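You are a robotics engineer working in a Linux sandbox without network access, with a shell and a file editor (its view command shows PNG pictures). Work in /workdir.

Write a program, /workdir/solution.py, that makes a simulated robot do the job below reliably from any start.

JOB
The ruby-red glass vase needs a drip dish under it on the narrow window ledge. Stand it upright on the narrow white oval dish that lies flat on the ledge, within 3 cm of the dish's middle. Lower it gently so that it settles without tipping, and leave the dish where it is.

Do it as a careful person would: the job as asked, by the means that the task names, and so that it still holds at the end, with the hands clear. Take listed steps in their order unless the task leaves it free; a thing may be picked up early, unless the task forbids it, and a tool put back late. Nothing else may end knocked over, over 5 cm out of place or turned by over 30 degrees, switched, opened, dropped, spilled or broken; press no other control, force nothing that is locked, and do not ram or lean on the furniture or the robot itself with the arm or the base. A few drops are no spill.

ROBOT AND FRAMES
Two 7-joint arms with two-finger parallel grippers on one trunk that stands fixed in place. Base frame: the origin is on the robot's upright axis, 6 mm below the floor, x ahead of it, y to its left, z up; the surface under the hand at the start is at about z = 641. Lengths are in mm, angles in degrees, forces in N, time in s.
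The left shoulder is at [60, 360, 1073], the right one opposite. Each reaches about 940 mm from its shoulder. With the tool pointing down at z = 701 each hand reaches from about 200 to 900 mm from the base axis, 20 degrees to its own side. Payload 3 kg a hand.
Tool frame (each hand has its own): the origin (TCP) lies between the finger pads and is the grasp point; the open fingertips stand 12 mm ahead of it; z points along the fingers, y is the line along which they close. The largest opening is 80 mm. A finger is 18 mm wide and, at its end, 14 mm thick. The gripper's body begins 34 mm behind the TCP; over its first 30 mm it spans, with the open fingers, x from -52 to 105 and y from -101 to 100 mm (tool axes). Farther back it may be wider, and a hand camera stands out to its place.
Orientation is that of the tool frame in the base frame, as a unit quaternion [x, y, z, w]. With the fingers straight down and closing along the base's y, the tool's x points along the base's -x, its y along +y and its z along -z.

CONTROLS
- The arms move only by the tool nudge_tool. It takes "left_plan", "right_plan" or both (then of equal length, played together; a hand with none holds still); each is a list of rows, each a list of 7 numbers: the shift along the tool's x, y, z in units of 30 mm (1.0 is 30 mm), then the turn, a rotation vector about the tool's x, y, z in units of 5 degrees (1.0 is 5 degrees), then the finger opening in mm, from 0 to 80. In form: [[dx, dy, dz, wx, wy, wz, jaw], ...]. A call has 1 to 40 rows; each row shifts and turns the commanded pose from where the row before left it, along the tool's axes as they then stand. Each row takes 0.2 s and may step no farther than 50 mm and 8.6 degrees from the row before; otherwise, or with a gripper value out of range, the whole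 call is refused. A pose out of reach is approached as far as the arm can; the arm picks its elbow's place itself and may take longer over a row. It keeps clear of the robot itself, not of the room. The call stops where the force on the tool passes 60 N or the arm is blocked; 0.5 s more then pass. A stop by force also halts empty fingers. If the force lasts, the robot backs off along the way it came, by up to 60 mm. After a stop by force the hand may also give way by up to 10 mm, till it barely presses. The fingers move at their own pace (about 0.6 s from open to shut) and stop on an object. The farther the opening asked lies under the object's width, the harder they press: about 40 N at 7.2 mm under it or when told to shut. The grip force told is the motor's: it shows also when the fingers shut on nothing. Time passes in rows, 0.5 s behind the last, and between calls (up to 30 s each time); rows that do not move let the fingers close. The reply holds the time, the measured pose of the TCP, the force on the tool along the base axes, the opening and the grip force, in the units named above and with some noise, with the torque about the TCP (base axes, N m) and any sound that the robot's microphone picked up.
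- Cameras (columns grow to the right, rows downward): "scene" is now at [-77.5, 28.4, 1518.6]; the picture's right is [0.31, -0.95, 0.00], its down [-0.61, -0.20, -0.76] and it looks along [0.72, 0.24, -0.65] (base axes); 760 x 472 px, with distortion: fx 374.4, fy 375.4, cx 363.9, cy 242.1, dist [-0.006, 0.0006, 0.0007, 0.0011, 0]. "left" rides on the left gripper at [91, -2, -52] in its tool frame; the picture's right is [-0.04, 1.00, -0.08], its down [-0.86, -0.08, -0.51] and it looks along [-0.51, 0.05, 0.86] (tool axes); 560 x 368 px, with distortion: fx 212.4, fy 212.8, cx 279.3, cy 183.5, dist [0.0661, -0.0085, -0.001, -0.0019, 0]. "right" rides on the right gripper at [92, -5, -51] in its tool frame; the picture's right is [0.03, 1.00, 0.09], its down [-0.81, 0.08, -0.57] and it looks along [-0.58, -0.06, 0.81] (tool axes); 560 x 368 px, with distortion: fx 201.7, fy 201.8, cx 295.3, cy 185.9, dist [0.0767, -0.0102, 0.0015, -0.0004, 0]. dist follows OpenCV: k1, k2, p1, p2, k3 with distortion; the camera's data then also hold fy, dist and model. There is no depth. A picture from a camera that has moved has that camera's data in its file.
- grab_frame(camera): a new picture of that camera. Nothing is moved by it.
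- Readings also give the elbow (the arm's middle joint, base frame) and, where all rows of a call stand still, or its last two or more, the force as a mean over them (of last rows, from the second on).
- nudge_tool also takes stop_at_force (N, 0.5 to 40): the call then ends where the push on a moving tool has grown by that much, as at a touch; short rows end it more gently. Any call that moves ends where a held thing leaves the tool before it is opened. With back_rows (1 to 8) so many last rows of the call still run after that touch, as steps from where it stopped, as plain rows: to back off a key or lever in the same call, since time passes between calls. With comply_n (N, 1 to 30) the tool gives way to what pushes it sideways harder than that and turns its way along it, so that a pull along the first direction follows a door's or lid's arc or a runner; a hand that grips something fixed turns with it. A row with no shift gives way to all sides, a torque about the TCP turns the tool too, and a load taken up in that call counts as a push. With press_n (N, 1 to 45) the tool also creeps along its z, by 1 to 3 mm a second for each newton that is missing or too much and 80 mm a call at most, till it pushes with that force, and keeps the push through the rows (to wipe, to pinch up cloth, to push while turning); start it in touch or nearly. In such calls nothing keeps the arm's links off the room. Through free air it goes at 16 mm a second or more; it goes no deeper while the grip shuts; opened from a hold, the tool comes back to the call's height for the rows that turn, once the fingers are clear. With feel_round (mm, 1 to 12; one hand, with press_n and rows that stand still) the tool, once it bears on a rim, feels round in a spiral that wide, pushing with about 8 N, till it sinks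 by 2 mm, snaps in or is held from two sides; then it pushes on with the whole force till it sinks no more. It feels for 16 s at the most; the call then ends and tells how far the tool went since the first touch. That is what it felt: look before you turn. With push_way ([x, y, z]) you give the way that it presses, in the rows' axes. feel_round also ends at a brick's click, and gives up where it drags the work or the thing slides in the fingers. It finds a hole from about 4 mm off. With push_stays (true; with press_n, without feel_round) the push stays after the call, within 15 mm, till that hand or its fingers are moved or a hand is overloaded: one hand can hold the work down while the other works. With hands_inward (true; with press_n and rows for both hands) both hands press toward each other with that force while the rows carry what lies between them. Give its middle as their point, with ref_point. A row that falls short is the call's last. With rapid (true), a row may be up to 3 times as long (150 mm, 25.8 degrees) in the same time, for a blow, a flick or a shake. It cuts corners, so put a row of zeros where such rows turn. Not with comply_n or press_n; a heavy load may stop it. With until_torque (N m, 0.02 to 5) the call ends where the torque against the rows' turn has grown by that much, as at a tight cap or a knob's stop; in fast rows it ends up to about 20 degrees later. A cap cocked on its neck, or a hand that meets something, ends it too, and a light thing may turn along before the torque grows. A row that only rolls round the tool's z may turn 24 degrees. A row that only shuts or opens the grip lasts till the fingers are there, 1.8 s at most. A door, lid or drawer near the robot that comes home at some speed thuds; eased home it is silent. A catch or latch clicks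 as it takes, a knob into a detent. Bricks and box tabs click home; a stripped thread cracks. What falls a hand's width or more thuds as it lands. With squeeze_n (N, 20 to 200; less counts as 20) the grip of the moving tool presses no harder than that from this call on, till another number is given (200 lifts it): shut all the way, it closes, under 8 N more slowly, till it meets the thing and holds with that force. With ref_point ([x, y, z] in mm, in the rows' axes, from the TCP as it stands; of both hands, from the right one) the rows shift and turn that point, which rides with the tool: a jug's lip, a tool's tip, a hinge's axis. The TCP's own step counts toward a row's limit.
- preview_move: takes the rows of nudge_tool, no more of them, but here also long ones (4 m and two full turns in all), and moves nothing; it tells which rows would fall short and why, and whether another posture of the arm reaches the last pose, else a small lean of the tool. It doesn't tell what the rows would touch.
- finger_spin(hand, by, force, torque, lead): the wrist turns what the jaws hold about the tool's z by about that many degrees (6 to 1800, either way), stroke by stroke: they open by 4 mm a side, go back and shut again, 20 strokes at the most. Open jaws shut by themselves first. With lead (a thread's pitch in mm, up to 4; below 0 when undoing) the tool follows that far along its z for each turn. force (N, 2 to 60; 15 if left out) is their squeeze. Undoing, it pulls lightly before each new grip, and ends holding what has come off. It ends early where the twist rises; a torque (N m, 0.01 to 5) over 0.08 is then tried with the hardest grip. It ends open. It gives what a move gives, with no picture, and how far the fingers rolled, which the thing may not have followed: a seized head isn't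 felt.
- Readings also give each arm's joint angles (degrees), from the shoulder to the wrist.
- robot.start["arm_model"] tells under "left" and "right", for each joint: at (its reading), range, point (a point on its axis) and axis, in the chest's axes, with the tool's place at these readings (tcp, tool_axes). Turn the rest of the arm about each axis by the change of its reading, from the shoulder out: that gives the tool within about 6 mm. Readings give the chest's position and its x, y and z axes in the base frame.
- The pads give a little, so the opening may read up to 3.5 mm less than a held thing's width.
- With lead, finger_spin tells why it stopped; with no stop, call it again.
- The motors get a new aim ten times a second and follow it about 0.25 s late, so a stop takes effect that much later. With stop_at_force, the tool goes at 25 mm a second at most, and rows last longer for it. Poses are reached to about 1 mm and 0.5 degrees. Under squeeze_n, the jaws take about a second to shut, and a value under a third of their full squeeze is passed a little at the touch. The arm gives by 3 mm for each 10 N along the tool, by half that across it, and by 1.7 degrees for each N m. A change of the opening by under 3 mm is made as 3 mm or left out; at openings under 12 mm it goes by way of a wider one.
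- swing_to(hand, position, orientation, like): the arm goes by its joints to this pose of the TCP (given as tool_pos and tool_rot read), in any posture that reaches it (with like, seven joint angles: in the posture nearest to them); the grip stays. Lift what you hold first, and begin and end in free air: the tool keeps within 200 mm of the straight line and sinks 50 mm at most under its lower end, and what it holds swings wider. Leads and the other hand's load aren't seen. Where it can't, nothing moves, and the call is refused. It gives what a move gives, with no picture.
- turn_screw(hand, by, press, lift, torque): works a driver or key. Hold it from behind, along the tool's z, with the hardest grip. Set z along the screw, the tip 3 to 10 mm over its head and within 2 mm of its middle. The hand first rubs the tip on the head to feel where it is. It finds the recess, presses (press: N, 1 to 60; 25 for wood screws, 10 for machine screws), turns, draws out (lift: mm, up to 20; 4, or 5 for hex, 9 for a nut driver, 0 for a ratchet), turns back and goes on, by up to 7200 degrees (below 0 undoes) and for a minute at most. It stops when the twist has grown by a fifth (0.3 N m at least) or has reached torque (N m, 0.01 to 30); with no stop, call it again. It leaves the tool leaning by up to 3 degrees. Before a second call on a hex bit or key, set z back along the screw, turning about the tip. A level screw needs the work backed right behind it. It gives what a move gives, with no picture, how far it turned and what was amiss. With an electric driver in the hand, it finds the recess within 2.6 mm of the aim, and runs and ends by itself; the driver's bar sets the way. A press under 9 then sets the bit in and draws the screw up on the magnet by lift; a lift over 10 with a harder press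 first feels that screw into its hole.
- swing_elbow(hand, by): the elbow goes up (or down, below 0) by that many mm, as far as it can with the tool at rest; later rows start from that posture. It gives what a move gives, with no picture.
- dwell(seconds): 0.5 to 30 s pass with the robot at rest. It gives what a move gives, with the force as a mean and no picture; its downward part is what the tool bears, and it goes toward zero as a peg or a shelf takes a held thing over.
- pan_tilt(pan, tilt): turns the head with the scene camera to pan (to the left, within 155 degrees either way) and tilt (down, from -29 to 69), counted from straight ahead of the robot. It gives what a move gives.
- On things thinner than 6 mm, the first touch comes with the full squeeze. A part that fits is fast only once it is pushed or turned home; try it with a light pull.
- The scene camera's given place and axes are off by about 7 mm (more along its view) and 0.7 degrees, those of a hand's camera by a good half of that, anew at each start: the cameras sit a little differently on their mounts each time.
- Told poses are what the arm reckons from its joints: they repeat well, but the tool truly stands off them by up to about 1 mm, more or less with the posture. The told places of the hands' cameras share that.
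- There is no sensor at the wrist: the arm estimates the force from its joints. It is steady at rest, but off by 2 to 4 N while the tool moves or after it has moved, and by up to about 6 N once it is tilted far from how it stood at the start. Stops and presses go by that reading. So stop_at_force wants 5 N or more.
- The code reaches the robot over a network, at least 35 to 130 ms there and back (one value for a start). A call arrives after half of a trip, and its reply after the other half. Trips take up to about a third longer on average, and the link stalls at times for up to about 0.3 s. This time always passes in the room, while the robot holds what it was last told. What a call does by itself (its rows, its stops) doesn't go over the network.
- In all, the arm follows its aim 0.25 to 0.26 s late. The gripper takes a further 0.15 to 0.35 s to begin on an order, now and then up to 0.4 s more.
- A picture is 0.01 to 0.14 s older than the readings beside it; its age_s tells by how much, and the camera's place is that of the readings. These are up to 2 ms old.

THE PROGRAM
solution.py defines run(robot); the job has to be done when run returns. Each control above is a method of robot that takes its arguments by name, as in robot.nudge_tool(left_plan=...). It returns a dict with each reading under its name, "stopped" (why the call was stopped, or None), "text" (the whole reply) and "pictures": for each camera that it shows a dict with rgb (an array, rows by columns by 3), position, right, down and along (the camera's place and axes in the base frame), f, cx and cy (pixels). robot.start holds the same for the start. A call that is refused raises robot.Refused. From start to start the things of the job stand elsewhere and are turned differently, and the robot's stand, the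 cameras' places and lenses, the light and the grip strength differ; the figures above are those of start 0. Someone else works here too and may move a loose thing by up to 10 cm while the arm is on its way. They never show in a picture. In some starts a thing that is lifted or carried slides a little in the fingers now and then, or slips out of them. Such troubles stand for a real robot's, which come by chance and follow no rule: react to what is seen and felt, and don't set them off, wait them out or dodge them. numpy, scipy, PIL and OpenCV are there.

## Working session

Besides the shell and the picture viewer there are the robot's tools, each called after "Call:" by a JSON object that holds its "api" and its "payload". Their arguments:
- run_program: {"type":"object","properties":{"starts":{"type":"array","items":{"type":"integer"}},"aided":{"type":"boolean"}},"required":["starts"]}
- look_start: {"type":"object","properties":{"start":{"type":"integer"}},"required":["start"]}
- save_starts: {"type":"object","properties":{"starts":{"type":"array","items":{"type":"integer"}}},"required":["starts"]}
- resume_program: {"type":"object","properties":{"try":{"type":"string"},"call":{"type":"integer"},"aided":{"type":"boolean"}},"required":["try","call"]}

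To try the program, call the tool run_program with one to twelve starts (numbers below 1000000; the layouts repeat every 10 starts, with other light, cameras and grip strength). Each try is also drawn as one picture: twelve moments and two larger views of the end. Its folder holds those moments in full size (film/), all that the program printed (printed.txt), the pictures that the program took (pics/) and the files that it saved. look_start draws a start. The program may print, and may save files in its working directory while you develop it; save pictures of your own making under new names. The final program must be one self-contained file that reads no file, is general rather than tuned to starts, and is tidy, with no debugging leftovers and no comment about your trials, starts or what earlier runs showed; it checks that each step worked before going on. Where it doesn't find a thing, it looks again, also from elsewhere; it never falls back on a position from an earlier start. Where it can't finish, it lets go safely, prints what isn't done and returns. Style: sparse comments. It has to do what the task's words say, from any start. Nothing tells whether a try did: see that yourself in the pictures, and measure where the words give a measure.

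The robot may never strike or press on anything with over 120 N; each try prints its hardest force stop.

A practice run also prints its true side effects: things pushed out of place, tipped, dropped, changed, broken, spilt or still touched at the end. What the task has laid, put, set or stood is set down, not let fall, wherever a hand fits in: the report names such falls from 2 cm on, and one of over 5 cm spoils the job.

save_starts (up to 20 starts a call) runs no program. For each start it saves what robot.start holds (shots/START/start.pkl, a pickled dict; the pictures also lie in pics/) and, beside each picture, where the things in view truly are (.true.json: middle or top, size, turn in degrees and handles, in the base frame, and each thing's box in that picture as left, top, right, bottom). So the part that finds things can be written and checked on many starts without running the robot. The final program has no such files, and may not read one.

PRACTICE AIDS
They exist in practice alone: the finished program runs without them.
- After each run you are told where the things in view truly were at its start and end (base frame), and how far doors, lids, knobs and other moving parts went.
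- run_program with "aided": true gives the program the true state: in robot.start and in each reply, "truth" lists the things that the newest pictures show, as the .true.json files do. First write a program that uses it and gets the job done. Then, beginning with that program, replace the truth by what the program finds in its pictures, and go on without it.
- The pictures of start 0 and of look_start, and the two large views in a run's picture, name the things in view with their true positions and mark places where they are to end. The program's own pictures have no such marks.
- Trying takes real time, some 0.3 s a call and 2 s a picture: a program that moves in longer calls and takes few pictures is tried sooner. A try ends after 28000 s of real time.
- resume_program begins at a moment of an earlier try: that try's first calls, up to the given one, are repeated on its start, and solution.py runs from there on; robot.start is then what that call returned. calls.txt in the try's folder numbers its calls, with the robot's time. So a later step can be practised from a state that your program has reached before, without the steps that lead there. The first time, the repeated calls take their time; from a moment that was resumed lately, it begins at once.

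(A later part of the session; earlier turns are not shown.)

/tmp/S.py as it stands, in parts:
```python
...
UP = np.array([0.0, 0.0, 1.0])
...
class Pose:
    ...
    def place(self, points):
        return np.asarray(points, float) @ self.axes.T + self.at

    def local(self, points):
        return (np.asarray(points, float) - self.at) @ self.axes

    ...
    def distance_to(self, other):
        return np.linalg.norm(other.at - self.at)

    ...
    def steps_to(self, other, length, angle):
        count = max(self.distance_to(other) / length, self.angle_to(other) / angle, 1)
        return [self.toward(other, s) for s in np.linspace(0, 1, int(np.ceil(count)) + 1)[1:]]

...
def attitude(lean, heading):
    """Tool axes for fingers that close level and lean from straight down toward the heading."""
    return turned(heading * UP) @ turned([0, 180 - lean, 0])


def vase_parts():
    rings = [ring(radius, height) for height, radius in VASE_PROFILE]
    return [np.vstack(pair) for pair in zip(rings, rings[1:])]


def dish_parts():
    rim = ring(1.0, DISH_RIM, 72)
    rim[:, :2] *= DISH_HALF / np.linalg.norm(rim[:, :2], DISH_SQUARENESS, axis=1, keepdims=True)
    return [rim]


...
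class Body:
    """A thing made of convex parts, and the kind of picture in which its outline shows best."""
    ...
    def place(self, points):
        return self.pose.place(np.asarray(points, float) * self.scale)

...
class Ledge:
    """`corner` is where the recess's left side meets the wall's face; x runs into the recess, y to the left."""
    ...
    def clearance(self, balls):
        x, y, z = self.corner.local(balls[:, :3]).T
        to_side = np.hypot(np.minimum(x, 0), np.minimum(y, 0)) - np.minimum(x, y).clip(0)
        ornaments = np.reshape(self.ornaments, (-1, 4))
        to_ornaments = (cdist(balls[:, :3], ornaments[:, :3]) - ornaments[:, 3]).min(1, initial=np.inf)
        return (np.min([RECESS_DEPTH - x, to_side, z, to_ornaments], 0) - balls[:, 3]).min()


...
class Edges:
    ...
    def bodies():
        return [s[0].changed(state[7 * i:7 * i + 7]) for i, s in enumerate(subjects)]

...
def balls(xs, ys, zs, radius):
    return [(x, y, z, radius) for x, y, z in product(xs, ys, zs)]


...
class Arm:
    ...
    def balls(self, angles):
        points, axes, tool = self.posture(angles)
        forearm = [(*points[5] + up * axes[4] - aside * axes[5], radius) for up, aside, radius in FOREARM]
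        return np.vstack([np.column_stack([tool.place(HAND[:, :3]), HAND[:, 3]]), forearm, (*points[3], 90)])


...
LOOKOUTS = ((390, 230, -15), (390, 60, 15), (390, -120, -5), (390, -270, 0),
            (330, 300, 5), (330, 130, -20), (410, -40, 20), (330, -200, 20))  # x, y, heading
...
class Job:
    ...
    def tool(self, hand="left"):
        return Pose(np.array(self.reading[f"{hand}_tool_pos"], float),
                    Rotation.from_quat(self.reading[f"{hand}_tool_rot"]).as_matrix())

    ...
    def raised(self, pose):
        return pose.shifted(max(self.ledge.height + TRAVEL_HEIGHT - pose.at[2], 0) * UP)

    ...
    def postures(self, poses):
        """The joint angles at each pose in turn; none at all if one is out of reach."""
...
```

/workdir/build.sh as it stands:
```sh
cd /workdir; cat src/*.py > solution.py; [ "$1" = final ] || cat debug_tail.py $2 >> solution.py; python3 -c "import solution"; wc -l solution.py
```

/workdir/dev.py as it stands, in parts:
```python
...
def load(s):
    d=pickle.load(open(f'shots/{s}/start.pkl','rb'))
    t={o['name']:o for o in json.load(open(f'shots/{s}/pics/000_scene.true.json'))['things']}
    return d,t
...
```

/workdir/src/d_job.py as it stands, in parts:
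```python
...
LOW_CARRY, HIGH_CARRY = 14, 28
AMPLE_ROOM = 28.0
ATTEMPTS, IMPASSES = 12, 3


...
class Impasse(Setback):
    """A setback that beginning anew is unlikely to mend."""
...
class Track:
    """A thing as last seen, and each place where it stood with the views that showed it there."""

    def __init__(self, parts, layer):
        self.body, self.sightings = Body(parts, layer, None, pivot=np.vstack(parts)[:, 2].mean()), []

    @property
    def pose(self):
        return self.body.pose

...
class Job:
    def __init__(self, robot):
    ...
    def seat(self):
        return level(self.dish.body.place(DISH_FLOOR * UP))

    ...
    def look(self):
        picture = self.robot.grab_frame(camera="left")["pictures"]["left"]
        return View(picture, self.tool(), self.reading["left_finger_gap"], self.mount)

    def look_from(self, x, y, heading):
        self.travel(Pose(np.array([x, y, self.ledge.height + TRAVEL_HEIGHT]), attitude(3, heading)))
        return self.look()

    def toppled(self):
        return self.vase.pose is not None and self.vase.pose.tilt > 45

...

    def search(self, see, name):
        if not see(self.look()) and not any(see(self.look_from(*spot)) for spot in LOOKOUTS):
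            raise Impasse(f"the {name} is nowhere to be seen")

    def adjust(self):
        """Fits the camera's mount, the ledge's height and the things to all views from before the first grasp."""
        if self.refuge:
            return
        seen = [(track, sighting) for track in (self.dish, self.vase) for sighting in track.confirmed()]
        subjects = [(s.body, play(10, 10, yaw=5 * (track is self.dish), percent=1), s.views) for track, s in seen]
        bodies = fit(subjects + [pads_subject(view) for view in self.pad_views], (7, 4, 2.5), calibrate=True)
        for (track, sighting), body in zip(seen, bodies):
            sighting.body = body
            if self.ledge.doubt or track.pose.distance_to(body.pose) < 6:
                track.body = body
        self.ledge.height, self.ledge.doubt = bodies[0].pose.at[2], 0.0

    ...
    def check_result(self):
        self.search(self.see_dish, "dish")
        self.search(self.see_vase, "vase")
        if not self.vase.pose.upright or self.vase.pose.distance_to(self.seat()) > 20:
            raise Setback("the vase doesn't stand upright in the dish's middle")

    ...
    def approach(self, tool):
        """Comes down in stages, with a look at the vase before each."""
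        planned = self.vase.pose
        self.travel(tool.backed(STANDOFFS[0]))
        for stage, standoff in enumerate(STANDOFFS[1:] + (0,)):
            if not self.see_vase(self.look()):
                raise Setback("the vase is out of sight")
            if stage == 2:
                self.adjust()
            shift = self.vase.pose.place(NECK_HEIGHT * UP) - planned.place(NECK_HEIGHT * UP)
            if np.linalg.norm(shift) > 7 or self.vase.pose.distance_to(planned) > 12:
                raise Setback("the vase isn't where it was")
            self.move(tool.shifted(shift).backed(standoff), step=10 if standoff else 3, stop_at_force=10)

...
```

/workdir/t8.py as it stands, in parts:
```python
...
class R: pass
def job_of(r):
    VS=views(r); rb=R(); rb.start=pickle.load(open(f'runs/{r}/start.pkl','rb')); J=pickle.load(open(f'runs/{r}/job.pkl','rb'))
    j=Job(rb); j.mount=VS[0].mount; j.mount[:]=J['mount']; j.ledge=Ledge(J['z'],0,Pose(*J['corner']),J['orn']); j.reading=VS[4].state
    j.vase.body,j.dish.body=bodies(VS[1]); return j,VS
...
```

```bash
cd /workdir && cat > t17.py <<'E'
from t8 import *
seen=set()
for d in sorted(glob.glob('runs/0[01][5-9]_*')):
    n=int(d.split('start')[1])
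    if n in seen: continue
    seen.add(n)
    rb=R(); rb.start=pickle.load(open(f'{d}/start.pkl','rb')); J=pickle.load(open(f'{d}/job.pkl','rb'))
    j=Job(rb); j.ledge=Ledge(J['z'],0,Pose(*J['corner']),J['orn']); t=j.tool(); x,y,h=LOOKOUTS[0]
    g=Pose(np.array([x,y,956.]),attitude(3,h)); P=[t]+t.steps_to(j.raised(t),30,5)+j.raised(t).steps_to(g,15,3)
    print(n,t.at.round(),j.ledge.corner.local(t.at).round(),j.tool('right').at.round(),[round(j.ledge.clearance(j.arm.balls(q))) for q in j.postures(P)][:8])
E
python3 t17.py
```

```text
30 [411. 258. 984.] [-102. -133.  347.] [ 502. -122.  909.] [89, 89, 91, 93, 96, 99, 103, 107]
31 [602. 222. 897.] [  21. -170.  260.] [ 549. -202.  902.] [68, 68, 68, 68, 68, 69, 72, 77]
32 [494. 348. 974.] [-42. -82. 343.] [484. -43. 909.] [16, 16, 24, 34, 45, 57, 69, 82]
33 [454. 310. 990.] [-66. -73. 353.] [520. -80. 986.] [41, 41, 55, 61, 67, 74, 82, 91]
34 [486. 269. 948.] [ -81. -150.  317.] [ 496. -681.  880.] [75, 75, 86, 98, 110, 122, 134, 146]
35 [492. 349. 986.] [-37. -74. 353.] [ 611. -151.  877.] [17, 17, 24, 32, 41, 52, 64, 76]
36 [464. 362. 886.] [ -10. -111.  253.] [484. -30. 954.] [10, 10, 10, 10, 22, 33, 46, 58]
37 [453. 174. 967.] [-151. -122.  327.] [ 631. -294.  956.] [134, 134, 139, 144, 150, 157, 165, 173]
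38 [506. 219. 915.] [ -74. -115.  273.] [ 606. -215.  994.] [66, 66, 66, 77, 89, 100, 112, 124]
39 [576. 132. 944.] [  49. -193.  311.] [ 466. -294.  938.] [63, 63, 76, 78, 72, 66, 60, 55]
20 [533. 276. 939.] [  19. -119.  301.] [ 586. -221.  971.] [16, 16, 20, 25, 29, 35, 43, 52]
41 [494. 263. 907.] [ -89. -135.  270.] [ 559. -244.  912.] [84, 85, 85, 95, 107, 118, 129, 140]
49 [548. 116. 954.] [  22. -213.  321.] [ 550. -357.  897.] [90, 90, 102, 94, 85, 78, 72, 67]
7 [565. 240. 932.] [-44. -44. 291.] [ 567. -210.  937.] [5, 6, 16, 29, 42, 56, 70, 85]
50 [557. 281. 977.] [  45. -117.  339.] [ 516. -124.  924.] [15, 15, 18, 22, 25, 30, 36, 42]
51 [425. 234. 946.] [-156. -167.  308.] [ 535. -157.  888.] [159, 159, 162, 164, 167, 170, 172, 175]
52 [461. 350. 985.] [-76. -77. 353.] [637. -33. 927.] [50, 50, 56, 62, 70, 80, 90, 101]
53 [453. 328. 974.] [-69. -51. 336.] [613. -68. 928.] [26, 26, 40, 55, 68, 73, 80, 89]
54 [623. 286. 938.] [  58. -151.  307.] [ 644. -143.  927.] [48, 48, 50, 52, 53, 55, 58, 63]
55 [479. 302. 939.] [ -48. -123.  307.] [ 640. -177.  950.] [38, 38, 51, 63, 76, 88, 101, 114]
56 [391. 400. 986.] [-76. -62. 353.] [478. -81. 926.] [41, 41, 47, 47, 49, 54, 61, 71]
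57 [504. 243. 906.] [-105.  -48.  264.] [ 532. -232.  898.] [57, 57, 57, 71, 86, 100, 114, 128]
58 [446. 191. 944.] [-133. -146.  301.] [ 543. -252.  957.] [134, 133, 137, 142, 146, 151, 157, 162]
59 [569. 164. 898.] [  40. -163.  266.] [ 418. -336.  970.] [61, 61, 61, 56, 50, 46, 42, 39]
```

```bash
cd /workdir && bash build.sh final && (python3 -m pyflakes solution.py 2>&1 | head); awk 'length>120{print FILENAME": "FNR}' solution.py; python3 - <<'E'
import ast,re
s=open('/workdir/solution.py').read(); t=ast.parse(s)
names=[n.name for n in ast.walk(t) if isinstance(n,(ast.FunctionDef,ast.ClassDef))]+[a.asname or a.name for n in ast.walk(t) if isinstance(n,(ast.Import,ast.ImportFrom)) for a in n.names]+re.findall(r'\b[A-Z][A-Z_]+\b',s)
print('used once:',[n for n in set(names) if len(re.findall(r'\b'+n+r'\b',s))<2])
print([w for w in('truth','open(','pickle','debug','trial ') if w in s])
E
sed -n '/^class Job/,/def best_grip/p;/def plan_righting/,/def seat/p;/def toppled/,/def see_dish/p;/def attempt/,$p' solution.py
```

```text
1002 solution.py
python3.13: No module named pyflakes
used once: ['MORPH_ELLIPSE', 'BORDER_CONSTANT', 'MORPH_CLOSE', 'MORPH_BLACKHAT', '__matmul__']
[]
class Job:
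    def __init__(self, robot):
        self.robot, self.reading, self.arm = robot, robot.start, Arm(robot.start)
        self.mount, self.pad_views = np.zeros(6), []
        self.ledge = Ledge(LEDGE_HEIGHT, doubt=8)
        self.vase, self.dish = Track(vase_parts(), "ruby"), Track(dish_parts(), "grey")
        self.dish_inspected = False
        self.jaw, self.lean = 80, None
        self.hold = None  # the vase in the tool's frame, while it is held
        self.refuge = None  # the tool's last pose over a spot where the vase can stand

    # Moving

    def tool(self, hand="left"):
        return Pose(np.array(self.reading[f"{hand}_tool_pos"], float),
                    Rotation.from_quat(self.reading[f"{hand}_tool_rot"]).as_matrix())

    def grips_neck(self):
        gap, force = self.reading["left_finger_gap"], self.reading["left_gripper_force"]
        return abs(gap - NECK_WIDTH * self.vase.body.scale) < 6 and force > 4

    def push(self, goal, step=30.0, turn=6.0, hand="left", **options):
        """Goes straight toward the goal; tells why it was stopped, if it was."""
        poses = [self.tool(hand)] + self.tool(hand).steps_to(goal, step, turn)
        changes = [before.inverse() @ after for before, after in zip(poses, poses[1:])]
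        rows = [np.r_[change.at / 30, turn_of(change.axes) / 5, self.jaw].tolist() for change in changes]
        for first in range(0, len(rows), 40):
            self.reading = self.robot.nudge_tool(**{f"{hand}_plan": rows[first:first + 40]}, **options)
            stopped = self.reading["stopped"]
            if self.hold and not self.grips_neck():
                self.tighten()
            if stopped:
                return stopped
        return None

    def move(self, goal, hand="left", **options):
        stopped = self.push(goal, hand=hand, **options)
        if stopped or self.tool(hand).distance_to(goal) > 12 or self.tool(hand).angle_to(goal) > 4:
            raise Setback(stopped or f"the {hand} hand fell short")

    def set_jaw(self, opening):
        self.jaw = float(opening)
        self.reading = self.robot.nudge_tool(left_plan=[[0, 0, 0, 0, 0, 0, self.jaw]] * 2)

    def tighten(self):
        """Shuts a slack grip again: open fingers would let a vase that rests on the dish's rim topple."""
        for _ in range(3):
            self.set_jaw(self.jaw)
            if self.grips_neck():
                return
        self.hold = None
        raise Setback("the vase slipped out of the fingers")

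    def raised(self, pose):
        return pose.shifted(max(self.ledge.height + TRAVEL_HEIGHT - pose.at[2], 0) * UP)

    def travel(self, goal):
        """Goes over the ornaments, and round by the room where the recess is too tight."""
        route, corner = [self.raised(self.tool()), self.raised(goal)], self.ledge.corner
        if corner and self.room_at(route[0].steps_to(route[1], 40, 10)) < 10:
            route[1:1] = [pose.shifted(-max(corner.local(pose.at)[0] + 150, 0) * corner.axes[:, 0]) for pose in route]
        for pose in route + [goal]:
            if self.tool().distance_to(pose) > 5 or self.tool().angle_to(pose) > 2:
                self.move(pose)

    # Planning

    def postures(self, poses):
        """The joint angles at each pose in turn; none at all if one is out of reach."""
        postures = [np.array(self.reading["left_joint angles"])]
        for pose in poses:
            postures.append(self.arm.reach(postures[-1], pose))
            if postures[-1] is None:
                return []
        return postures[1:]

    def room_at(self, poses):
        rooms = [self.ledge.clearance(self.arm.balls(angles)) for angles in self.postures(poses)]
        return min(*rooms, AMPLE_ROOM) if rooms else -np.inf

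    def best_grip(self, vase, lean):
    def plan_righting(self):
        """Tool poses from a grip on the lying vase to where it hangs upright over a spot to stand on."""
        corner = self.ledge.corner
        x, y, _ = corner.local(self.vase.pose.place(70 * UP))
        spot = corner.place([max(x, 15), y, 0])
        if self.beyond_rim(spot) < VASE_RADIUS + 5:
            spot = self.seat().at
        paths = []
        for lean in (48, 65, 80):
            tool = self.best_grip(self.vase.pose, lean)[0]
            if tool is None:
                continue
            lying = (tool @ grip(lean).inverse()).shifted(20 * UP)
            for yaw in range(-90, 91, 15):
                upright = Pose(spot + 20 * UP, turned(yaw * UP) @ lying.tipping().T @ lying.axes)
                paths.append([tool] + [pose @ grip(lean) for pose in [lying] + lying.steps_to(upright, 30, 15)])
        paths = [path for path in paths if self.room_at(path + [path[-1].backed(STANDOFFS[1])]) > 5]
        if not paths:
            raise Impasse("the vase lies where the hand can't stand it up")
        return min(paths, key=lambda path: np.ptp(self.postures(path), axis=0).sum())

    def seat(self):
    def toppled(self):
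        return self.vase.pose is not None and self.vase.pose.tilt > 45

    def see_vase(self, view):
        known, doubt = self.vase.body, self.ledge.doubt
        vase = (self.toppled() and refit_vase(view, known, play(3, 3, 2, 2))) or find_vase(view, self.ledge, known)
        if vase is None:
            return False
        off_dish = self.beyond_rim(vase.pose.at) if self.dish.pose else np.inf
        if vase.pose.tilt < (12 if off_dish > VASE_RADIUS + 5 else 2.5 + doubt):
            above = 0 if off_dish > 15 else DISH_RIM if off_dish > -30 else DISH_FLOOR
            foot = np.append(vase.pose.at[:2], self.ledge.height + above)
            vase = refit_vase(view, vase.posed(level(foot)), play(10, doubt)) or vase
        self.vase.note(view, vase, 4 + 2 * doubt)
        return True

    def see_dish(self, view):
    def attempt(self):
        if self.tool("right").at[1] > -550:
            self.park_right_hand()
        if self.ledge.corner:
            self.let_go()
            self.search(self.see_vase, "vase")
        else:
            self.survey()
        if self.toppled():
            self.stand_up()
        if not self.dish_inspected:
            self.inspect_dish()
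        self.approach(self.plan_grip())
        self.pick_up()
        self.carry()
        self.set_down()
        self.let_go()
        self.check_result()

    def persevere(self):
        impasses = 0
        for _ in range(ATTEMPTS):
            try:
                self.attempt()
                return True
            except (Setback, self.robot.Refused) as setback:
                print(f"Setback: {setback}.")
                impasses += isinstance(setback, Impasse)
                if impasses == IMPASSES:
                    break
        return False

    def retire(self):
        self.let_go()
        x, y, heading = LOOKOUTS[1]
        self.travel(self.raised(Pose(np.array([x, y, 0.0]), attitude(3, heading))))


def run(robot):
    job = Job(robot)
    done = job.persevere()
    try:
        job.retire()
    except (Setback, robot.Refused) as setback:
        print(f"The hand is not fully drawn back: {setback}.")
    if done:
        print(f"Done: the vase stands upright, {job.vase.pose.distance_to(job.seat()):.0f} mm from the dish's middle.")
    else:
        print("Not done: the vase does not stand in the dish's middle.")
```

Call:
{"api": "run_program", "payload": {"starts": [100,101,102,103,104,105,106,107,108,109]}}

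```text
start 100: the program ran to its end; ended at 106 s after 78 calls; force stops 0; side effects: none; picture: runs/011_start100/film.png
truly, at the start (base frame, mm): ruby vase middle [606.0, -26.0, 708.0], turned 140.0 degrees; sandwich dish middle [583.0, 180.0, 651.0], turned -142.0 degrees; show plate middle [644.0, -327.0, 732.0], turned -97.0 degrees; carved candlestick middle [533.0, -341.0, 754.0], turned -177.0 degrees; plate easel middle [626.0, -325.0, 701.0], turned -97.0 degrees; posy vase middle [661.0, -492.0, 686.0], turned 146.0 degrees
truly, at the end (base frame, mm): ruby vase middle [583.0, 180.0, 713.0], turned 139.0 degrees; sandwich dish middle [583.0, 180.0, 651.0], turned -142.0 degrees; cut glass vase middle [609.0, -638.0, 720.0], turned -127.0 degrees; hydrangea posy middle [626.0, -802.0, 754.0], turned -177.0 degrees; carved candlestick middle [533.0, -341.0, 754.0], turned -177.0 degrees; ramekin middle [562.0, -701.0, 662.0], turned -92.0 degrees; nectarine middle [285.0, -839.0, 651.0], turned 11.0 degrees
truly, parts that move: radiator bleed knob turns from 0 (shut) to 90 (open) degrees: -0 at the start, -0 to -0 on the way, -0 at the end
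Setback: the vase has slid in the fingers.
Done: the vase stands upright, 0 mm from the dish's middle.

start 101: the program ran to its end; ended at 111 s after 78 calls; force stops 0; side effects: none; picture: runs/011_start101/film.png
truly, at the start (base frame, mm): ruby vase middle [579.0, -192.0, 706.0], turned 79.0 degrees; sandwich dish middle [667.0, 245.0, 649.0], turned -171.0 degrees; carved candlestick middle [545.0, -361.0, 762.0], turned -178.0 degrees; show plate middle [658.0, -340.0, 731.0], turned -103.0 degrees; plate easel middle [640.0, -336.0, 699.0], turned -103.0 degrees; posy vase middle [650.0, -514.0, 684.0], turned 129.0 degrees
truly, at the end (base frame, mm): ruby vase middle [667.0, 245.0, 711.0], turned 124.0 degrees; sandwich dish middle [667.0, 245.0, 649.0], turned -171.0 degrees; hydrangea posy middle [597.0, -811.0, 753.0], turned 177.0 degrees; carved candlestick middle [545.0, -361.0, 762.0], turned -178.0 degrees; cut glass vase middle [619.0, -653.0, 718.0], turned -159.0 degrees; ramekin middle [547.0, -711.0, 660.0], turned -141.0 degrees; nectarine middle [253.0, -824.0, 630.0], turned 5.0 degrees
truly, parts that move: radiator bleed knob turns from 0 (shut) to 90 (open) degrees: -0 at the start, -0 to -0 on the way, -0 at the end
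Setback: the vase isn't where it was.
Done: the vase stands upright, 1 mm from the dish's middle.

start 102: the program ran to its end; ended at 153 s after 110 calls; force stops 0; side effects: none; picture: runs/011_start102/film.png
truly, at the start (base frame, mm): ruby vase middle [627.0, 34.0, 701.0], turned 128.0 degrees; sandwich dish middle [621.0, 300.0, 644.0], turned 175.0 degrees; carved candlestick middle [577.0, -301.0, 750.0], turned -176.0 degrees; show plate middle [687.0, -285.0, 725.0], turned -96.0 degrees; plate easel middle [669.0, -283.0, 694.0], turned -96.0 degrees; soda tab of the shopping reminder middle [505.0, 575.0, 1285.0], turned to 0.0 degrees (shut 0.0, open 150.0); soap tab of the shopping reminder middle [501.0, 542.0, 1321.0], turned to 150.0 degrees (shut 0.0, open 150.0)
truly, at the end (base frame, mm): ruby vase middle [621.0, 300.0, 706.0], turned 138.0 degrees; sandwich dish middle [621.0, 300.0, 644.0], turned 175.0 degrees; hydrangea posy middle [681.0, -760.0, 747.0], turned -176.0 degrees; nectarine middle [341.0, -810.0, 631.0], turned 12.0 degrees; nectarine middle [272.0, -815.0, 631.0], turned 59.0 degrees; nectarine middle [347.0, -890.0, 676.0], turned -161.0 degrees; ramekin middle [609.0, -648.0, 654.0], turned -86.0 degrees; nectarine middle [277.0, -895.0, 676.0], turned 153.0 degrees
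truly, parts that move: soda tab of the shopping reminder turns from 0 (shut) to 150 (open) degrees: 0 at the start, 0 to 0 on the way, 0 at the end; soap tab of the shopping reminder turns from 0 (shut) to 150 (open) degrees: 150 at the start, 150 to 150 on the way, 150 at the end; radiator bleed knob turns from 0 (shut) to 90 (open) degrees: -0 at the start, -0 to -0 on the way, -0 at the end
Setback: the vase has slid in the fingers.
Setback: the vase isn't where it was.
Setback: the vase has slid in the fingers.
Done: the vase stands upright, 1 mm from the dish's middle.

start 103: the program ran to its end; ended at 100 s after 71 calls; force stops 0; side effects: none; picture: runs/011_start103/film.png
truly, at the start (base frame, mm): ruby vase middle [549.0, 15.0, 707.0], turned -180.0 degrees; sandwich dish middle [564.0, 212.0, 649.0], turned -20.0 degrees; vinegar tab of the shopping reminder middle [516.0, 522.0, 1145.0], turned to 0.0 degrees (shut 0.0, open 150.0); tea tab of the shopping reminder middle [516.0, 522.0, 1181.0], turned to 0.0 degrees (shut 0.0, open 150.0); carved candlestick middle [488.0, -357.0, 768.0], turned 178.0 degrees; syrup tab of the shopping reminder middle [516.0, 522.0, 1218.0], turned to 0.0 degrees (shut 0.0, open 150.0); show plate middle [599.0, -353.0, 731.0], turned -102.0 degrees; sugar tab of the shopping reminder middle [516.0, 522.0, 1254.0], turned to 0.0 degrees (shut 0.0, open 150.0); lemons tab of the shopping reminder middle [513.0, 624.0, 1181.0], turned to 150.0 degrees (shut 0.0, open 150.0); soda tab of the shopping reminder middle [516.0, 522.0, 1291.0], turned to 0.0 degrees (shut 0.0, open 150.0); plate easel middle [581.0, -349.0, 700.0], turned -102.0 degrees; soap tab of the shopping reminder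 middle [508.0, 489.0, 1327.0], turned to 150.0 degrees (shut 0.0, open 150.0); honey tab of the shopping reminder middle [521.0, 657.0, 1218.0], turned to 0.0 degrees (shut 0.0, open 150.0)
truly, at the end (base frame, mm): ruby vase middle [564.0, 211.0, 712.0], turned -179.0 degrees; sandwich dish middle [564.0, 212.0, 649.0], turned -20.0 degrees; hydrangea posy middle [540.0, -824.0, 753.0], turned 178.0 degrees; cut glass vase middle [546.0, -654.0, 719.0], turned 138.0 degrees; carved candlestick middle [488.0, -357.0, 768.0], turned 178.0 degrees; ramekin middle [481.0, -705.0, 660.0], turned -92.0 degrees; posy vase middle [594.0, -524.0, 685.0], turned -153.0 degrees; show plate middle [599.0, -353.0, 731.0], turned -102.0 degrees; flower vase middle [546.0, -828.0, 692.0], turned 178.0 degrees
truly, parts that move: vinegar tab of the shopping reminder turns from 0 (shut) to 150 (open) degrees: 0 at the start, 0 to 0 on the way, 0 at the end; tea tab of the shopping reminder turns from 0 (shut) to 150 (open) degrees: 0 at the start, 0 to 0 on the way, 0 at the end; syrup tab of the shopping reminder turns from 0 (shut) to 150 (open) degrees: 0 at the start, 0 to 0 on the way, 0 at the end; sugar tab of the shopping reminder turns from 0 (shut) to 150 (open) degrees: 0 at the start, 0 to 0 on the way, 0 at the end; lemons tab of the shopping reminder turns from 0 (shut) to 150 (open) degrees: 150 at the start, 150 to 150 on the way, 150 at the end; soda tab of the shopping reminder turns from 0 (shut) to 150 (open) degrees: 0 at the start, 0 to 0 on the way, 0 at the end; soap tab of the shopping reminder turns from 0 (shut) to 150 (open) degrees: 150 at the start, 150 to 150 on the way, 150 at the end; honey tab of the shopping reminder turns from 0 (shut)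 to 150 (open) degrees: 0 at the start, 0 to 0 on the way, 0 at the end
Setback: the vase isn't where it was.
Done: the vase stands upright, 0 mm from the dish's middle.

start 104: the program ran to its end; ended at 56 s after 31 calls; force stops 0; side effects: none; picture: runs/011_start104/film.png
truly, at the start (base frame, mm): ruby vase middle [704.0, -51.0, 700.0], turned -165.0 degrees; sandwich dish middle [655.0, 208.0, 642.0], turned 38.0 degrees; carved candlestick middle [627.0, -283.0, 745.0], turned 175.0 degrees; show plate middle [735.0, -282.0, 724.0], turned -93.0 degrees; plate easel middle [716.0, -281.0, 693.0], turned -93.0 degrees; yeast tab of the shopping reminder middle [517.0, 570.0, 1101.0], turned to 0.0 degrees (shut 0.0, open 150.0); posy vase middle [765.0, -471.0, 678.0], turned -176.0 degrees; radiator bleed knob middle [490.0, 177.0, 475.0], turned to -0.0 degrees (shut 0.0, open 90.0)
truly, at the end (base frame, mm): ruby vase middle [633.0, -89.0, 700.0], turned -165.0 degrees; sandwich dish middle [655.0, 208.0, 642.0], turned 38.0 degrees; nectarine middle [344.0, -832.0, 623.0], turned 62.0 degrees; nectarine middle [412.0, -825.0, 623.0], turned 15.0 degrees
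truly, parts that move: yeast tab of the shopping reminder turns from 0 (shut) to 150 (open) degrees: 0 at the start, 0 to 0 on the way, 0 at the end; radiator bleed knob turns from 0 (shut) to 90 (open) degrees: -0 at the start, -0 to -0 on the way, -0 at the end
Setback: the vase isn't where it was.
Setback: the vase lies where the hand can't stand it up.
Setback: the vase lies where the hand can't stand it up.
Setback: the vase lies where the hand can't stand it up.
Not done: the vase does not stand in the dish's middle.

start 105: the program ran to its end; ended at 98 s after 66 calls; force stops 0; side effects: none; picture: runs/011_start105/film.png
truly, at the start (base frame, mm): ruby vase middle [643.0, -125.0, 702.0], turned 125.0 degrees; sandwich dish middle [591.0, 326.0, 645.0], turned -36.0 degrees; carved candlestick middle [528.0, -252.0, 764.0], turned 178.0 degrees; show plate middle [642.0, -303.0, 726.0], turned -99.0 degrees; plate easel middle [624.0, -300.0, 695.0], turned -99.0 degrees; sugar tab of the shopping reminder middle [511.0, 567.0, 1250.0], turned to 0.0 degrees (shut 0.0, open 150.0); soda tab of the shopping reminder middle [511.0, 567.0, 1286.0], turned to 0.0 degrees (shut 0.0, open 150.0); soap tab of the shopping reminder middle [505.0, 533.0, 1323.0], turned to 150.0 degrees (shut 0.0, open 150.0)
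truly, at the end (base frame, mm): ruby vase middle [592.0, 325.0, 707.0], turned 180.0 degrees; sandwich dish middle [591.0, 326.0, 645.0], turned -36.0 degrees; hydrangea posy middle [608.0, -777.0, 748.0], turned -179.0 degrees; carved candlestick middle [528.0, -252.0, 764.0], turned 178.0 degrees; cut glass vase middle [596.0, -606.0, 714.0], turned 162.0 degrees; ramekin middle [543.0, -661.0, 656.0], turned -89.0 degrees; nectarine middle [265.0, -806.0, 639.0], turned 9.0 degrees; nectarine middle [266.0, -883.0, 682.0], turned -164.0 degrees
truly, parts that move: sugar tab of the shopping reminder turns from 0 (shut) to 150 (open) degrees: 0 at the start, 0 to 0 on the way, 0 at the end; soda tab of the shopping reminder turns from 0 (shut) to 150 (open) degrees: 0 at the start, 0 to 0 on the way, 0 at the end; soap tab of the shopping reminder turns from 0 (shut) to 150 (open) degrees: 150 at the start, 150 to 150 on the way, 150 at the end; radiator bleed knob turns from 0 (shut) to 90 (open) degrees: -0 at the start, -0 to -0 on the way, -0 at the end
Done: the vase stands upright, 1 mm from the dish's middle.

start 106: the program ran to its end; ended at 84 s after 61 calls; force stops 0; side effects: none; picture: runs/011_start106/film.png
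truly, at the start (base frame, mm): ruby vase middle [558.0, 55.0, 703.0], turned 70.0 degrees; sandwich dish middle [518.0, 286.0, 645.0], turned 12.0 degrees; carved candlestick middle [537.0, -258.0, 746.0], turned -174.0 degrees; show plate middle [646.0, -237.0, 727.0], turned -94.0 degrees; sugar tab of the shopping reminder middle [430.0, 615.0, 1250.0], turned to 0.0 degrees (shut 0.0, open 150.0); plate easel middle [628.0, -236.0, 696.0], turned -94.0 degrees; soda tab of the shopping reminder middle [430.0, 615.0, 1287.0], turned to 0.0 degrees (shut 0.0, open 150.0); soap tab of the shopping reminder middle [427.0, 581.0, 1323.0], turned to 150.0 degrees (shut 0.0, open 150.0); salt tab of the shopping reminder middle [430.0, 615.0, 1360.0], turned to 0.0 degrees (shut 0.0, open 150.0)
truly, at the end (base frame, mm): ruby vase middle [518.0, 286.0, 708.0], turned 70.0 degrees; sandwich dish middle [518.0, 286.0, 645.0], turned 12.0 degrees; hydrangea posy middle [660.0, -712.0, 749.0], turned -174.0 degrees; nectarine middle [323.0, -772.0, 641.0], turned 14.0 degrees; carved candlestick middle [537.0, -258.0, 746.0], turned -174.0 degrees; nectarine middle [332.0, -855.0, 687.0], turned -158.0 degrees; nectarine middle [251.0, -780.0, 641.0], turned 61.0 degrees; nectarine middle [260.0, -863.0, 687.0], turned 155.0 degrees; cut glass vase middle [650.0, -541.0, 715.0], turned 138.0 degrees; nectarine middle [367.0, -830.0, 641.0], turned -32.0 degrees; ramekin middle [602.0, -630.0, 656.0], turned -48.0 degrees; nectarine middle [294.0, -838.0, 641.0], turned 108.0 degrees
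truly, parts that move: sugar tab of the shopping reminder turns from 0 (shut) to 150 (open) degrees: 0 at the start, 0 to 0 on the way, 0 at the end; soda tab of the shopping reminder turns from 0 (shut) to 150 (open) degrees: 0 at the start, 0 to 0 on the way, 0 at the end; soap tab of the shopping reminder turns from 0 (shut) to 150 (open) degrees: 150 at the start, 150 to 150 on the way, 150 at the end; salt tab of the shopping reminder turns from 0 (shut) to 150 (open) degrees: 0 at the start, 0 to 0 on the way, 0 at the end; radiator bleed knob turns from 0 (shut) to 90 (open) degrees: -0 at the start, -0 to -0 on the way, -0 at the end
Done: the vase stands upright, 1 mm from the dish's middle.

start 107: the program ran to its end; ended at 86 s after 59 calls; force stops 0; side effects: none; picture: runs/011_start107/film.png
truly, at the start (base frame, mm): ruby vase middle [595.0, -172.0, 710.0], turned -62.0 degrees; sandwich dish middle [646.0, 149.0, 653.0], turned 90.0 degrees; yeast tab of the shopping reminder middle [611.0, 423.0, 1112.0], turned to 0.0 degrees (shut 0.0, open 150.0); carved candlestick middle [537.0, -453.0, 763.0], turned 175.0 degrees; vinegar tab of the shopping reminder middle [611.0, 423.0, 1148.0], turned to 0.0 degrees (shut 0.0, open 150.0); tea tab of the shopping reminder middle [611.0, 423.0, 1184.0], turned to 0.0 degrees (shut 0.0, open 150.0); show plate middle [649.0, -455.0, 734.0], turned -105.0 degrees; plate easel middle [631.0, -450.0, 703.0], turned -105.0 degrees
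truly, at the end (base frame, mm): ruby vase middle [645.0, 148.0, 715.0], turned -44.0 degrees; sandwich dish middle [646.0, 149.0, 653.0], turned 90.0 degrees; carved candlestick middle [537.0, -453.0, 763.0], turned 175.0 degrees; cut glass vase middle [585.0, -751.0, 722.0], turned -163.0 degrees; show plate middle [649.0, -455.0, 734.0], turned -105.0 degrees; hydrangea posy middle [564.0, -923.0, 756.0], turned 175.0 degrees
truly, parts that move: yeast tab of the shopping reminder turns from 0 (shut) to 150 (open) degrees: 0 at the start, 0 to 0 on the way, 0 at the end; vinegar tab of the shopping reminder turns from 0 (shut) to 150 (open) degrees: 0 at the start, 0 to 0 on the way, 0 at the end; tea tab of the shopping reminder turns from 0 (shut) to 150 (open) degrees: 0 at the start, 0 to 0 on the way, 0 at the end; radiator bleed knob turns from 0 (shut) to 90 (open) degrees: -0 at the start, -0 to -0 on the way, -0 at the end
Done: the vase stands upright, 1 mm from the dish's middle.

start 108: the program ran to its end; ended at 88 s after 62 calls; force stops 0; side effects: none; picture: runs/011_start108/film.png
truly, at the start (base frame, mm): ruby vase middle [553.0, -141.0, 712.0], turned -137.0 degrees; sandwich dish middle [629.0, 151.0, 654.0], turned -42.0 degrees; carved candlestick middle [518.0, -409.0, 759.0], turned 175.0 degrees; show plate middle [630.0, -410.0, 736.0], turned -105.0 degrees; plate easel middle [612.0, -405.0, 704.0], turned -105.0 degrees
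truly, at the end (base frame, mm): ruby vase middle [629.0, 150.0, 717.0], turned -137.0 degrees; sandwich dish middle [629.0, 151.0, 654.0], turned -42.0 degrees; carved candlestick middle [518.0, -409.0, 759.0], turned 175.0 degrees; hydrangea posy middle [547.0, -878.0, 758.0], turned 175.0 degrees; cut glass vase middle [574.0, -723.0, 724.0], turned 123.0 degrees
truly, parts that move: radiator bleed knob turns from 0 (shut) to 90 (open) degrees: -0 at the start, -0 to -0 on the way, -0 at the end
Done: the vase stands upright, 1 mm from the dish's middle.

start 109: the program ran to its end; ended at 84 s after 61 calls; force stops 0; side effects: none; picture: runs/011_start109/film.png
truly, at the start (base frame, mm): ruby vase middle [637.0, -243.0, 702.0], turned 160.0 degrees; sandwich dish middle [592.0, -30.0, 645.0], turned -25.0 degrees; carved candlestick middle [519.0, -368.0, 749.0], turned 150.0 degrees; show plate middle [627.0, -402.0, 726.0], turned -100.0 degrees; plate easel middle [609.0, -398.0, 695.0], turned -100.0 degrees; posy vase middle [641.0, -578.0, 680.0], turned -134.0 degrees; cut glass vase middle [593.0, -710.0, 714.0], turned 173.0 degrees; ramekin middle [533.0, -779.0, 655.0], turned -125.0 degrees; radiator bleed knob middle [440.0, 83.0, 477.0], turned to -0.0 degrees (shut 0.0, open 90.0); hydrangea posy middle [595.0, -868.0, 748.0], turned -148.0 degrees
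truly, at the end (base frame, mm): ruby vase middle [592.0, -30.0, 707.0], turned 178.0 degrees; sandwich dish middle [592.0, -30.0, 645.0], turned -25.0 degrees; carved candlestick middle [519.0, -368.0, 749.0], turned 150.0 degrees; cut glass vase middle [593.0, -710.0, 714.0], turned 173.0 degrees; hydrangea posy middle [595.0, -868.0, 748.0], turned -148.0 degrees; posy vase middle [641.0, -578.0, 680.0], turned -134.0 degrees; show plate middle [627.0, -402.0, 726.0], turned -100.0 degrees; ramekin middle [533.0, -779.0, 655.0], turned -125.0 degrees
truly, parts that move: radiator bleed knob turns from 0 (shut) to 90 (open) degrees: -0 at the start, -0 to -0 on the way, -0 at the end
Done: the vase stands upright, 1 mm from the dish's middle.
```

```bash
cd /workdir && ls runs/011_start104/pics | tr '\n' ' '; cut -c1-110 runs/011_start104/calls.txt | tail -12; python3 - <<'E'
import cv2,glob,numpy as np
f=sorted(glob.glob('runs/011_start104/pics/*left*.png'))[-6:-2]; print(f)
im=[cv2.imread(x) for x in f]
cv2.imwrite('v/h3.png',np.vstack([np.hstack(im[:2]),np.hstack(im[2:])]))
E
cat $(ls runs/011_start104/pics/*left*.json | tail -1) | head -c 700
```

```text
000_left.json 000_left.png 000_right.json 000_right.png 000_scene.json 000_scene.png 006_left.json 006_left.png 008_left.json 008_left.png 011_left.json 011_left.png 014_left.json 014_left.png 018_left.json 018_left.png 021_left.json 021_left.png 027_left.json 027_left.png 029_left.json 029_left.png 032_left.json 032_left.png 035_left.json 035_left.png 036_left.json 036_left.png 037_left.json 037_left.png 20 34.2 s nudge_tool
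21 34.3 s grab_frame
22 37.7 s nudge_tool
23 37.8 s grab_frame
24 41.4 s nudge_tool
25 41.5 s grab_frame
26 47.6 s nudge_tool
27 47.8 s grab_frame
28 50.3 s grab_frame
29 51.0 s grab_frame
30 53.0 s nudge_tool
31 55.9 s nudge_tool
['runs/011_start104/pics/027_left.png', 'runs/011_start104/pics/029_left.png', 'runs/011_start104/pics/032_left.png', 'runs/011_start104/pics/035_left.png']
{"position": [575.7, -63.0, 872.4], "right": [-0.0385, 0.9992, -0.0148], "down": [0.6027, 0.035, 0.7972], "along": [0.797, 0.0218, -0.6035], "f": 264.8, "cx": 280.8, "cy": 178.7, "fy": 264.3, "dist": [0.0404, -0.0218, -0.0019, -0.0018, 0], "model": "radial", "age_s": 0.088}
```

View /workdir/v/h3.png

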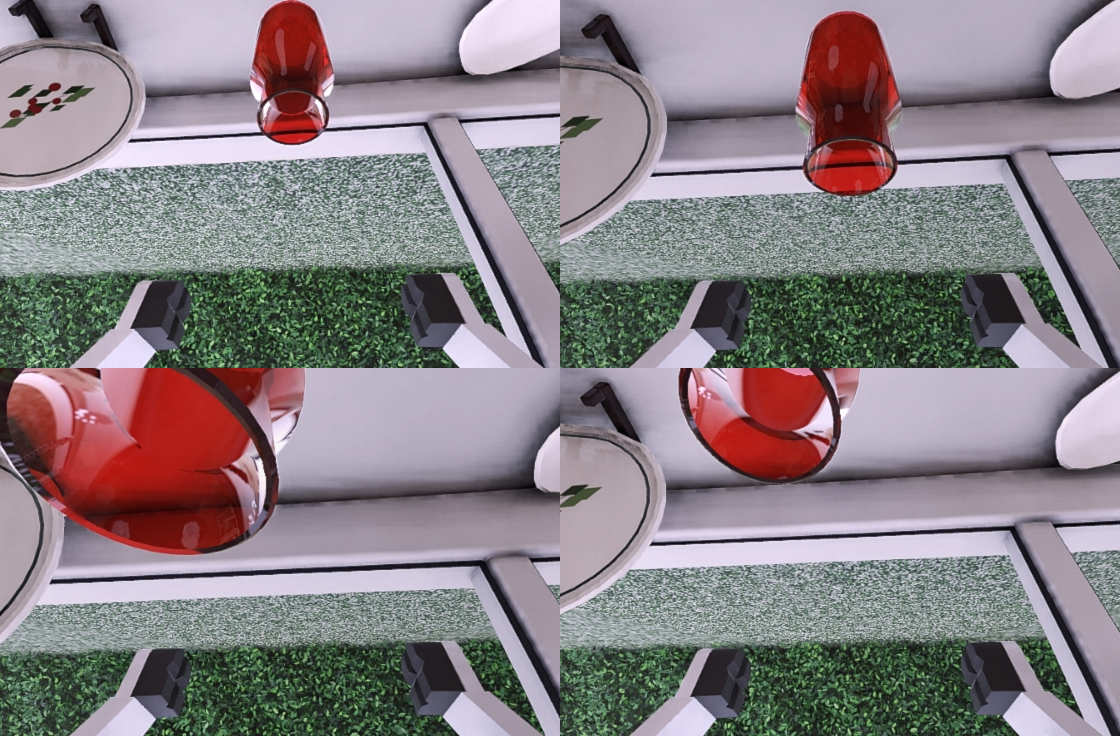

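```bash
cd /workdir && python3 - <<'E'
p='src/d_job.py'; s=open(p).read()
def rep(a,b,n=1):
    global s
    assert s.count(a)==n,(a,s.count(a))
    s=s.replace(a,b)
a=s.index("    def search(self"); b=s.index("    def adjust(self")
s=s[:a]+'''    def search(self, track, see, expected=None):
        """Looks from here and on from the lookouts, till the thing shows as expected or two viewpoints agree."""
        seen = []
        for view in chain([self.look()], (self.look_from(*spot) for spot in LOOKOUTS)):
            if see(view):
                others = [pose for camera, pose in seen if camera.distance_to(view.camera) > 50]
                if any(pose and pose.distance_to(track.pose) < 10 for pose in others + [expected]):
                    return
                seen.append((view.camera, track.pose))
        raise Impasse(f"the {track.name} can't be found")

'''+s[b:]
rep('''    def __init__(self, parts, layer):
        self.body, self.sightings = Body(parts, layer, None, pivot=np.vstack(parts)[:, 2].mean()), []
''','''    def __init__(self, name, parts, layer):
        self.name, self.sightings = name, []
        self.body = Body(parts, layer, None, pivot=np.vstack(parts)[:, 2].mean())
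''')
rep('Track(vase_parts(), "ruby"), Track(dish_parts(), "grey")','Track("vase", vase_parts(), "ruby"), Track("dish", dish_parts(), "grey")')
rep('self.search(self.see_dish, "dish")','self.search(self.dish, self.see_dish, expected=self.dish.pose)',2)
rep('''        self.search(self.see_vase, "vase")
        if not self.vase.pose.upright''','''        self.search(self.vase, self.see_vase, expected=self.seat())
        if not self.vase.pose.upright''')
rep('self.search(self.see_vase, "vase")','self.search(self.vase, self.see_vase)',2)
rep('''    def toppled(self):
        return self.vase.pose is not None and self.vase.pose.tilt > 45

    def see_vase(self, view):''','''    def see_vase(self, view, follow=False):
        """With `follow` the last pose is tried first: a lying vase overfills a picture from close by."""''')
rep("(self.toppled() and refit_vase","(follow and refit_vase")
rep("if not self.see_vase(self.look()):","if not self.see_vase(self.look(), follow=planned.tilt > TOPPLED):")
rep("if self.toppled():","if self.vase.pose.tilt > TOPPLED:")
rep("AMPLE_ROOM = 28.0\n","AMPLE_ROOM = 28.0\nTOPPLED = 45\n")
open(p,'w').write(s)
E
bash build.sh final
cat > t18.py <<'E'
# how often, and how well, do the lookouts and close views show the vase?
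from t8 import *
import os
from multiprocessing import Pool
def one(r):
    j,VS=job_of(r); out=[]
    for i,v in enumerate(VS):
        T=v.T.get('ruby vase')
        if not T or not('look_from' in v.tag or 'search' in v.tag) or i>40: continue
        j.dish.body=bodies(VS[1])[1]
        ok=j.see_vase(v); b=j.vase.body
        out.append((r,i,v.tag,ok,ok and round(float(np.linalg.norm(b.place(67.6*UP)-T['centre'])),1),ok and round(b.pose.tilt),T['tilt'],T['centre']))
    return out
runs=[os.path.basename(d) for d in sorted(glob.glob('runs/00[567]_*'))]
with Pool(2) as p: X=sum(p.map(one,runs),[])
print(len(X),'found',sum(x[3] for x in X),'median/95% error',np.percentile([x[4] for x in X if x[3]],[50,95]))
for x in X:
    if not x[3] or x[4]>6 or abs(x[5]-x[6])>8: print(x)
E
time OMP_NUM_THREADS=1 python3 t18.py
```

```text
1009 solution.py
190 found 180 median/95% error [ 1.9 10.3]
('005_start35', 0, 'survey/look_from', True, 38.5, 84, 0, [643.0, -125.0, 702.0])
('006_start30', 5, 'inspect_dish/search', True, 25.9, 83, 0, [606.0, -26.0, 708.0])
('006_start35', 0, 'survey/look_from', True, 38.2, 85, 0, [643.0, -125.0, 702.0])
('006_start35', 5, 'inspect_dish/search', False, False, False, 0, [643.0, -125.0, 702.0])
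('006_start41', 5, 'inspect_dish/search', False, False, False, 0, [579.0, -192.0, 706.0])
('006_start7', 5, 'inspect_dish/search', False, False, False, 0, [595.0, -172.0, 710.0])
('007_start51', 5, 'inspect_dish/search', False, False, False, 0, [579.0, -192.0, 706.0])
('007_start52', 5, 'inspect_dish/search', False, False, False, 0, [627.0, 34.0, 701.0])
('007_start53', 5, 'inspect_dish/search', True, 41.4, 75, 0, [549.0, 15.0, 707.0])
('007_start53', 10, 'search', True, 9.7, 87, 89, [551.0, -111.0, 677.0])
('007_start53', 11, 'search', True, 10.6, 88, 89, [551.0, -111.0, 677.0])
('007_start53', 12, 'search', True, 9.6, 87, 89, [551.0, -111.0, 677.0])
('007_start53', 13, 'search', True, 10.5, 88, 89, [551.0, -111.0, 677.0])
('007_start53', 14, 'search', True, 10.6, 88, 89, [551.0, -111.0, 677.0])
('007_start53', 15, 'search', True, 10.3, 87, 89, [551.0, -111.0, 677.0])
('007_start53', 16, 'search', True, 10.3, 87, 89, [551.0, -111.0, 677.0])
('007_start53', 17, 'search', True, 10.2, 87, 89, [551.0, -111.0, 677.0])
('007_start53', 18, 'search', True, 9.6, 87, 89, [551.0, -111.0, 677.0])
('007_start54', 5, 'inspect_dish/search', False, False, False, 0, [704.0, -51.0, 700.0])
('007_start55', 0, 'survey/look_from', True, 31.3, 81, 0, [643.0, -124.0, 702.0])
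('007_start55', 5, 'inspect_dish/search', False, False, False, 0, [643.0, -124.0, 702.0])
('007_start56', 5, 'inspect_dish/search', False, False, False, 0, [558.0, 55.0, 703.0])
('007_start57', 5, 'inspect_dish/search', False, False, False, 0, [595.0, -172.0, 710.0])
('007_start58', 5, 'inspect_dish/search', False, False, False, 0, [553.0, -141.0, 712.0])
real	0m30.585s
user	0m53.587s
sys	0m1.508s
```

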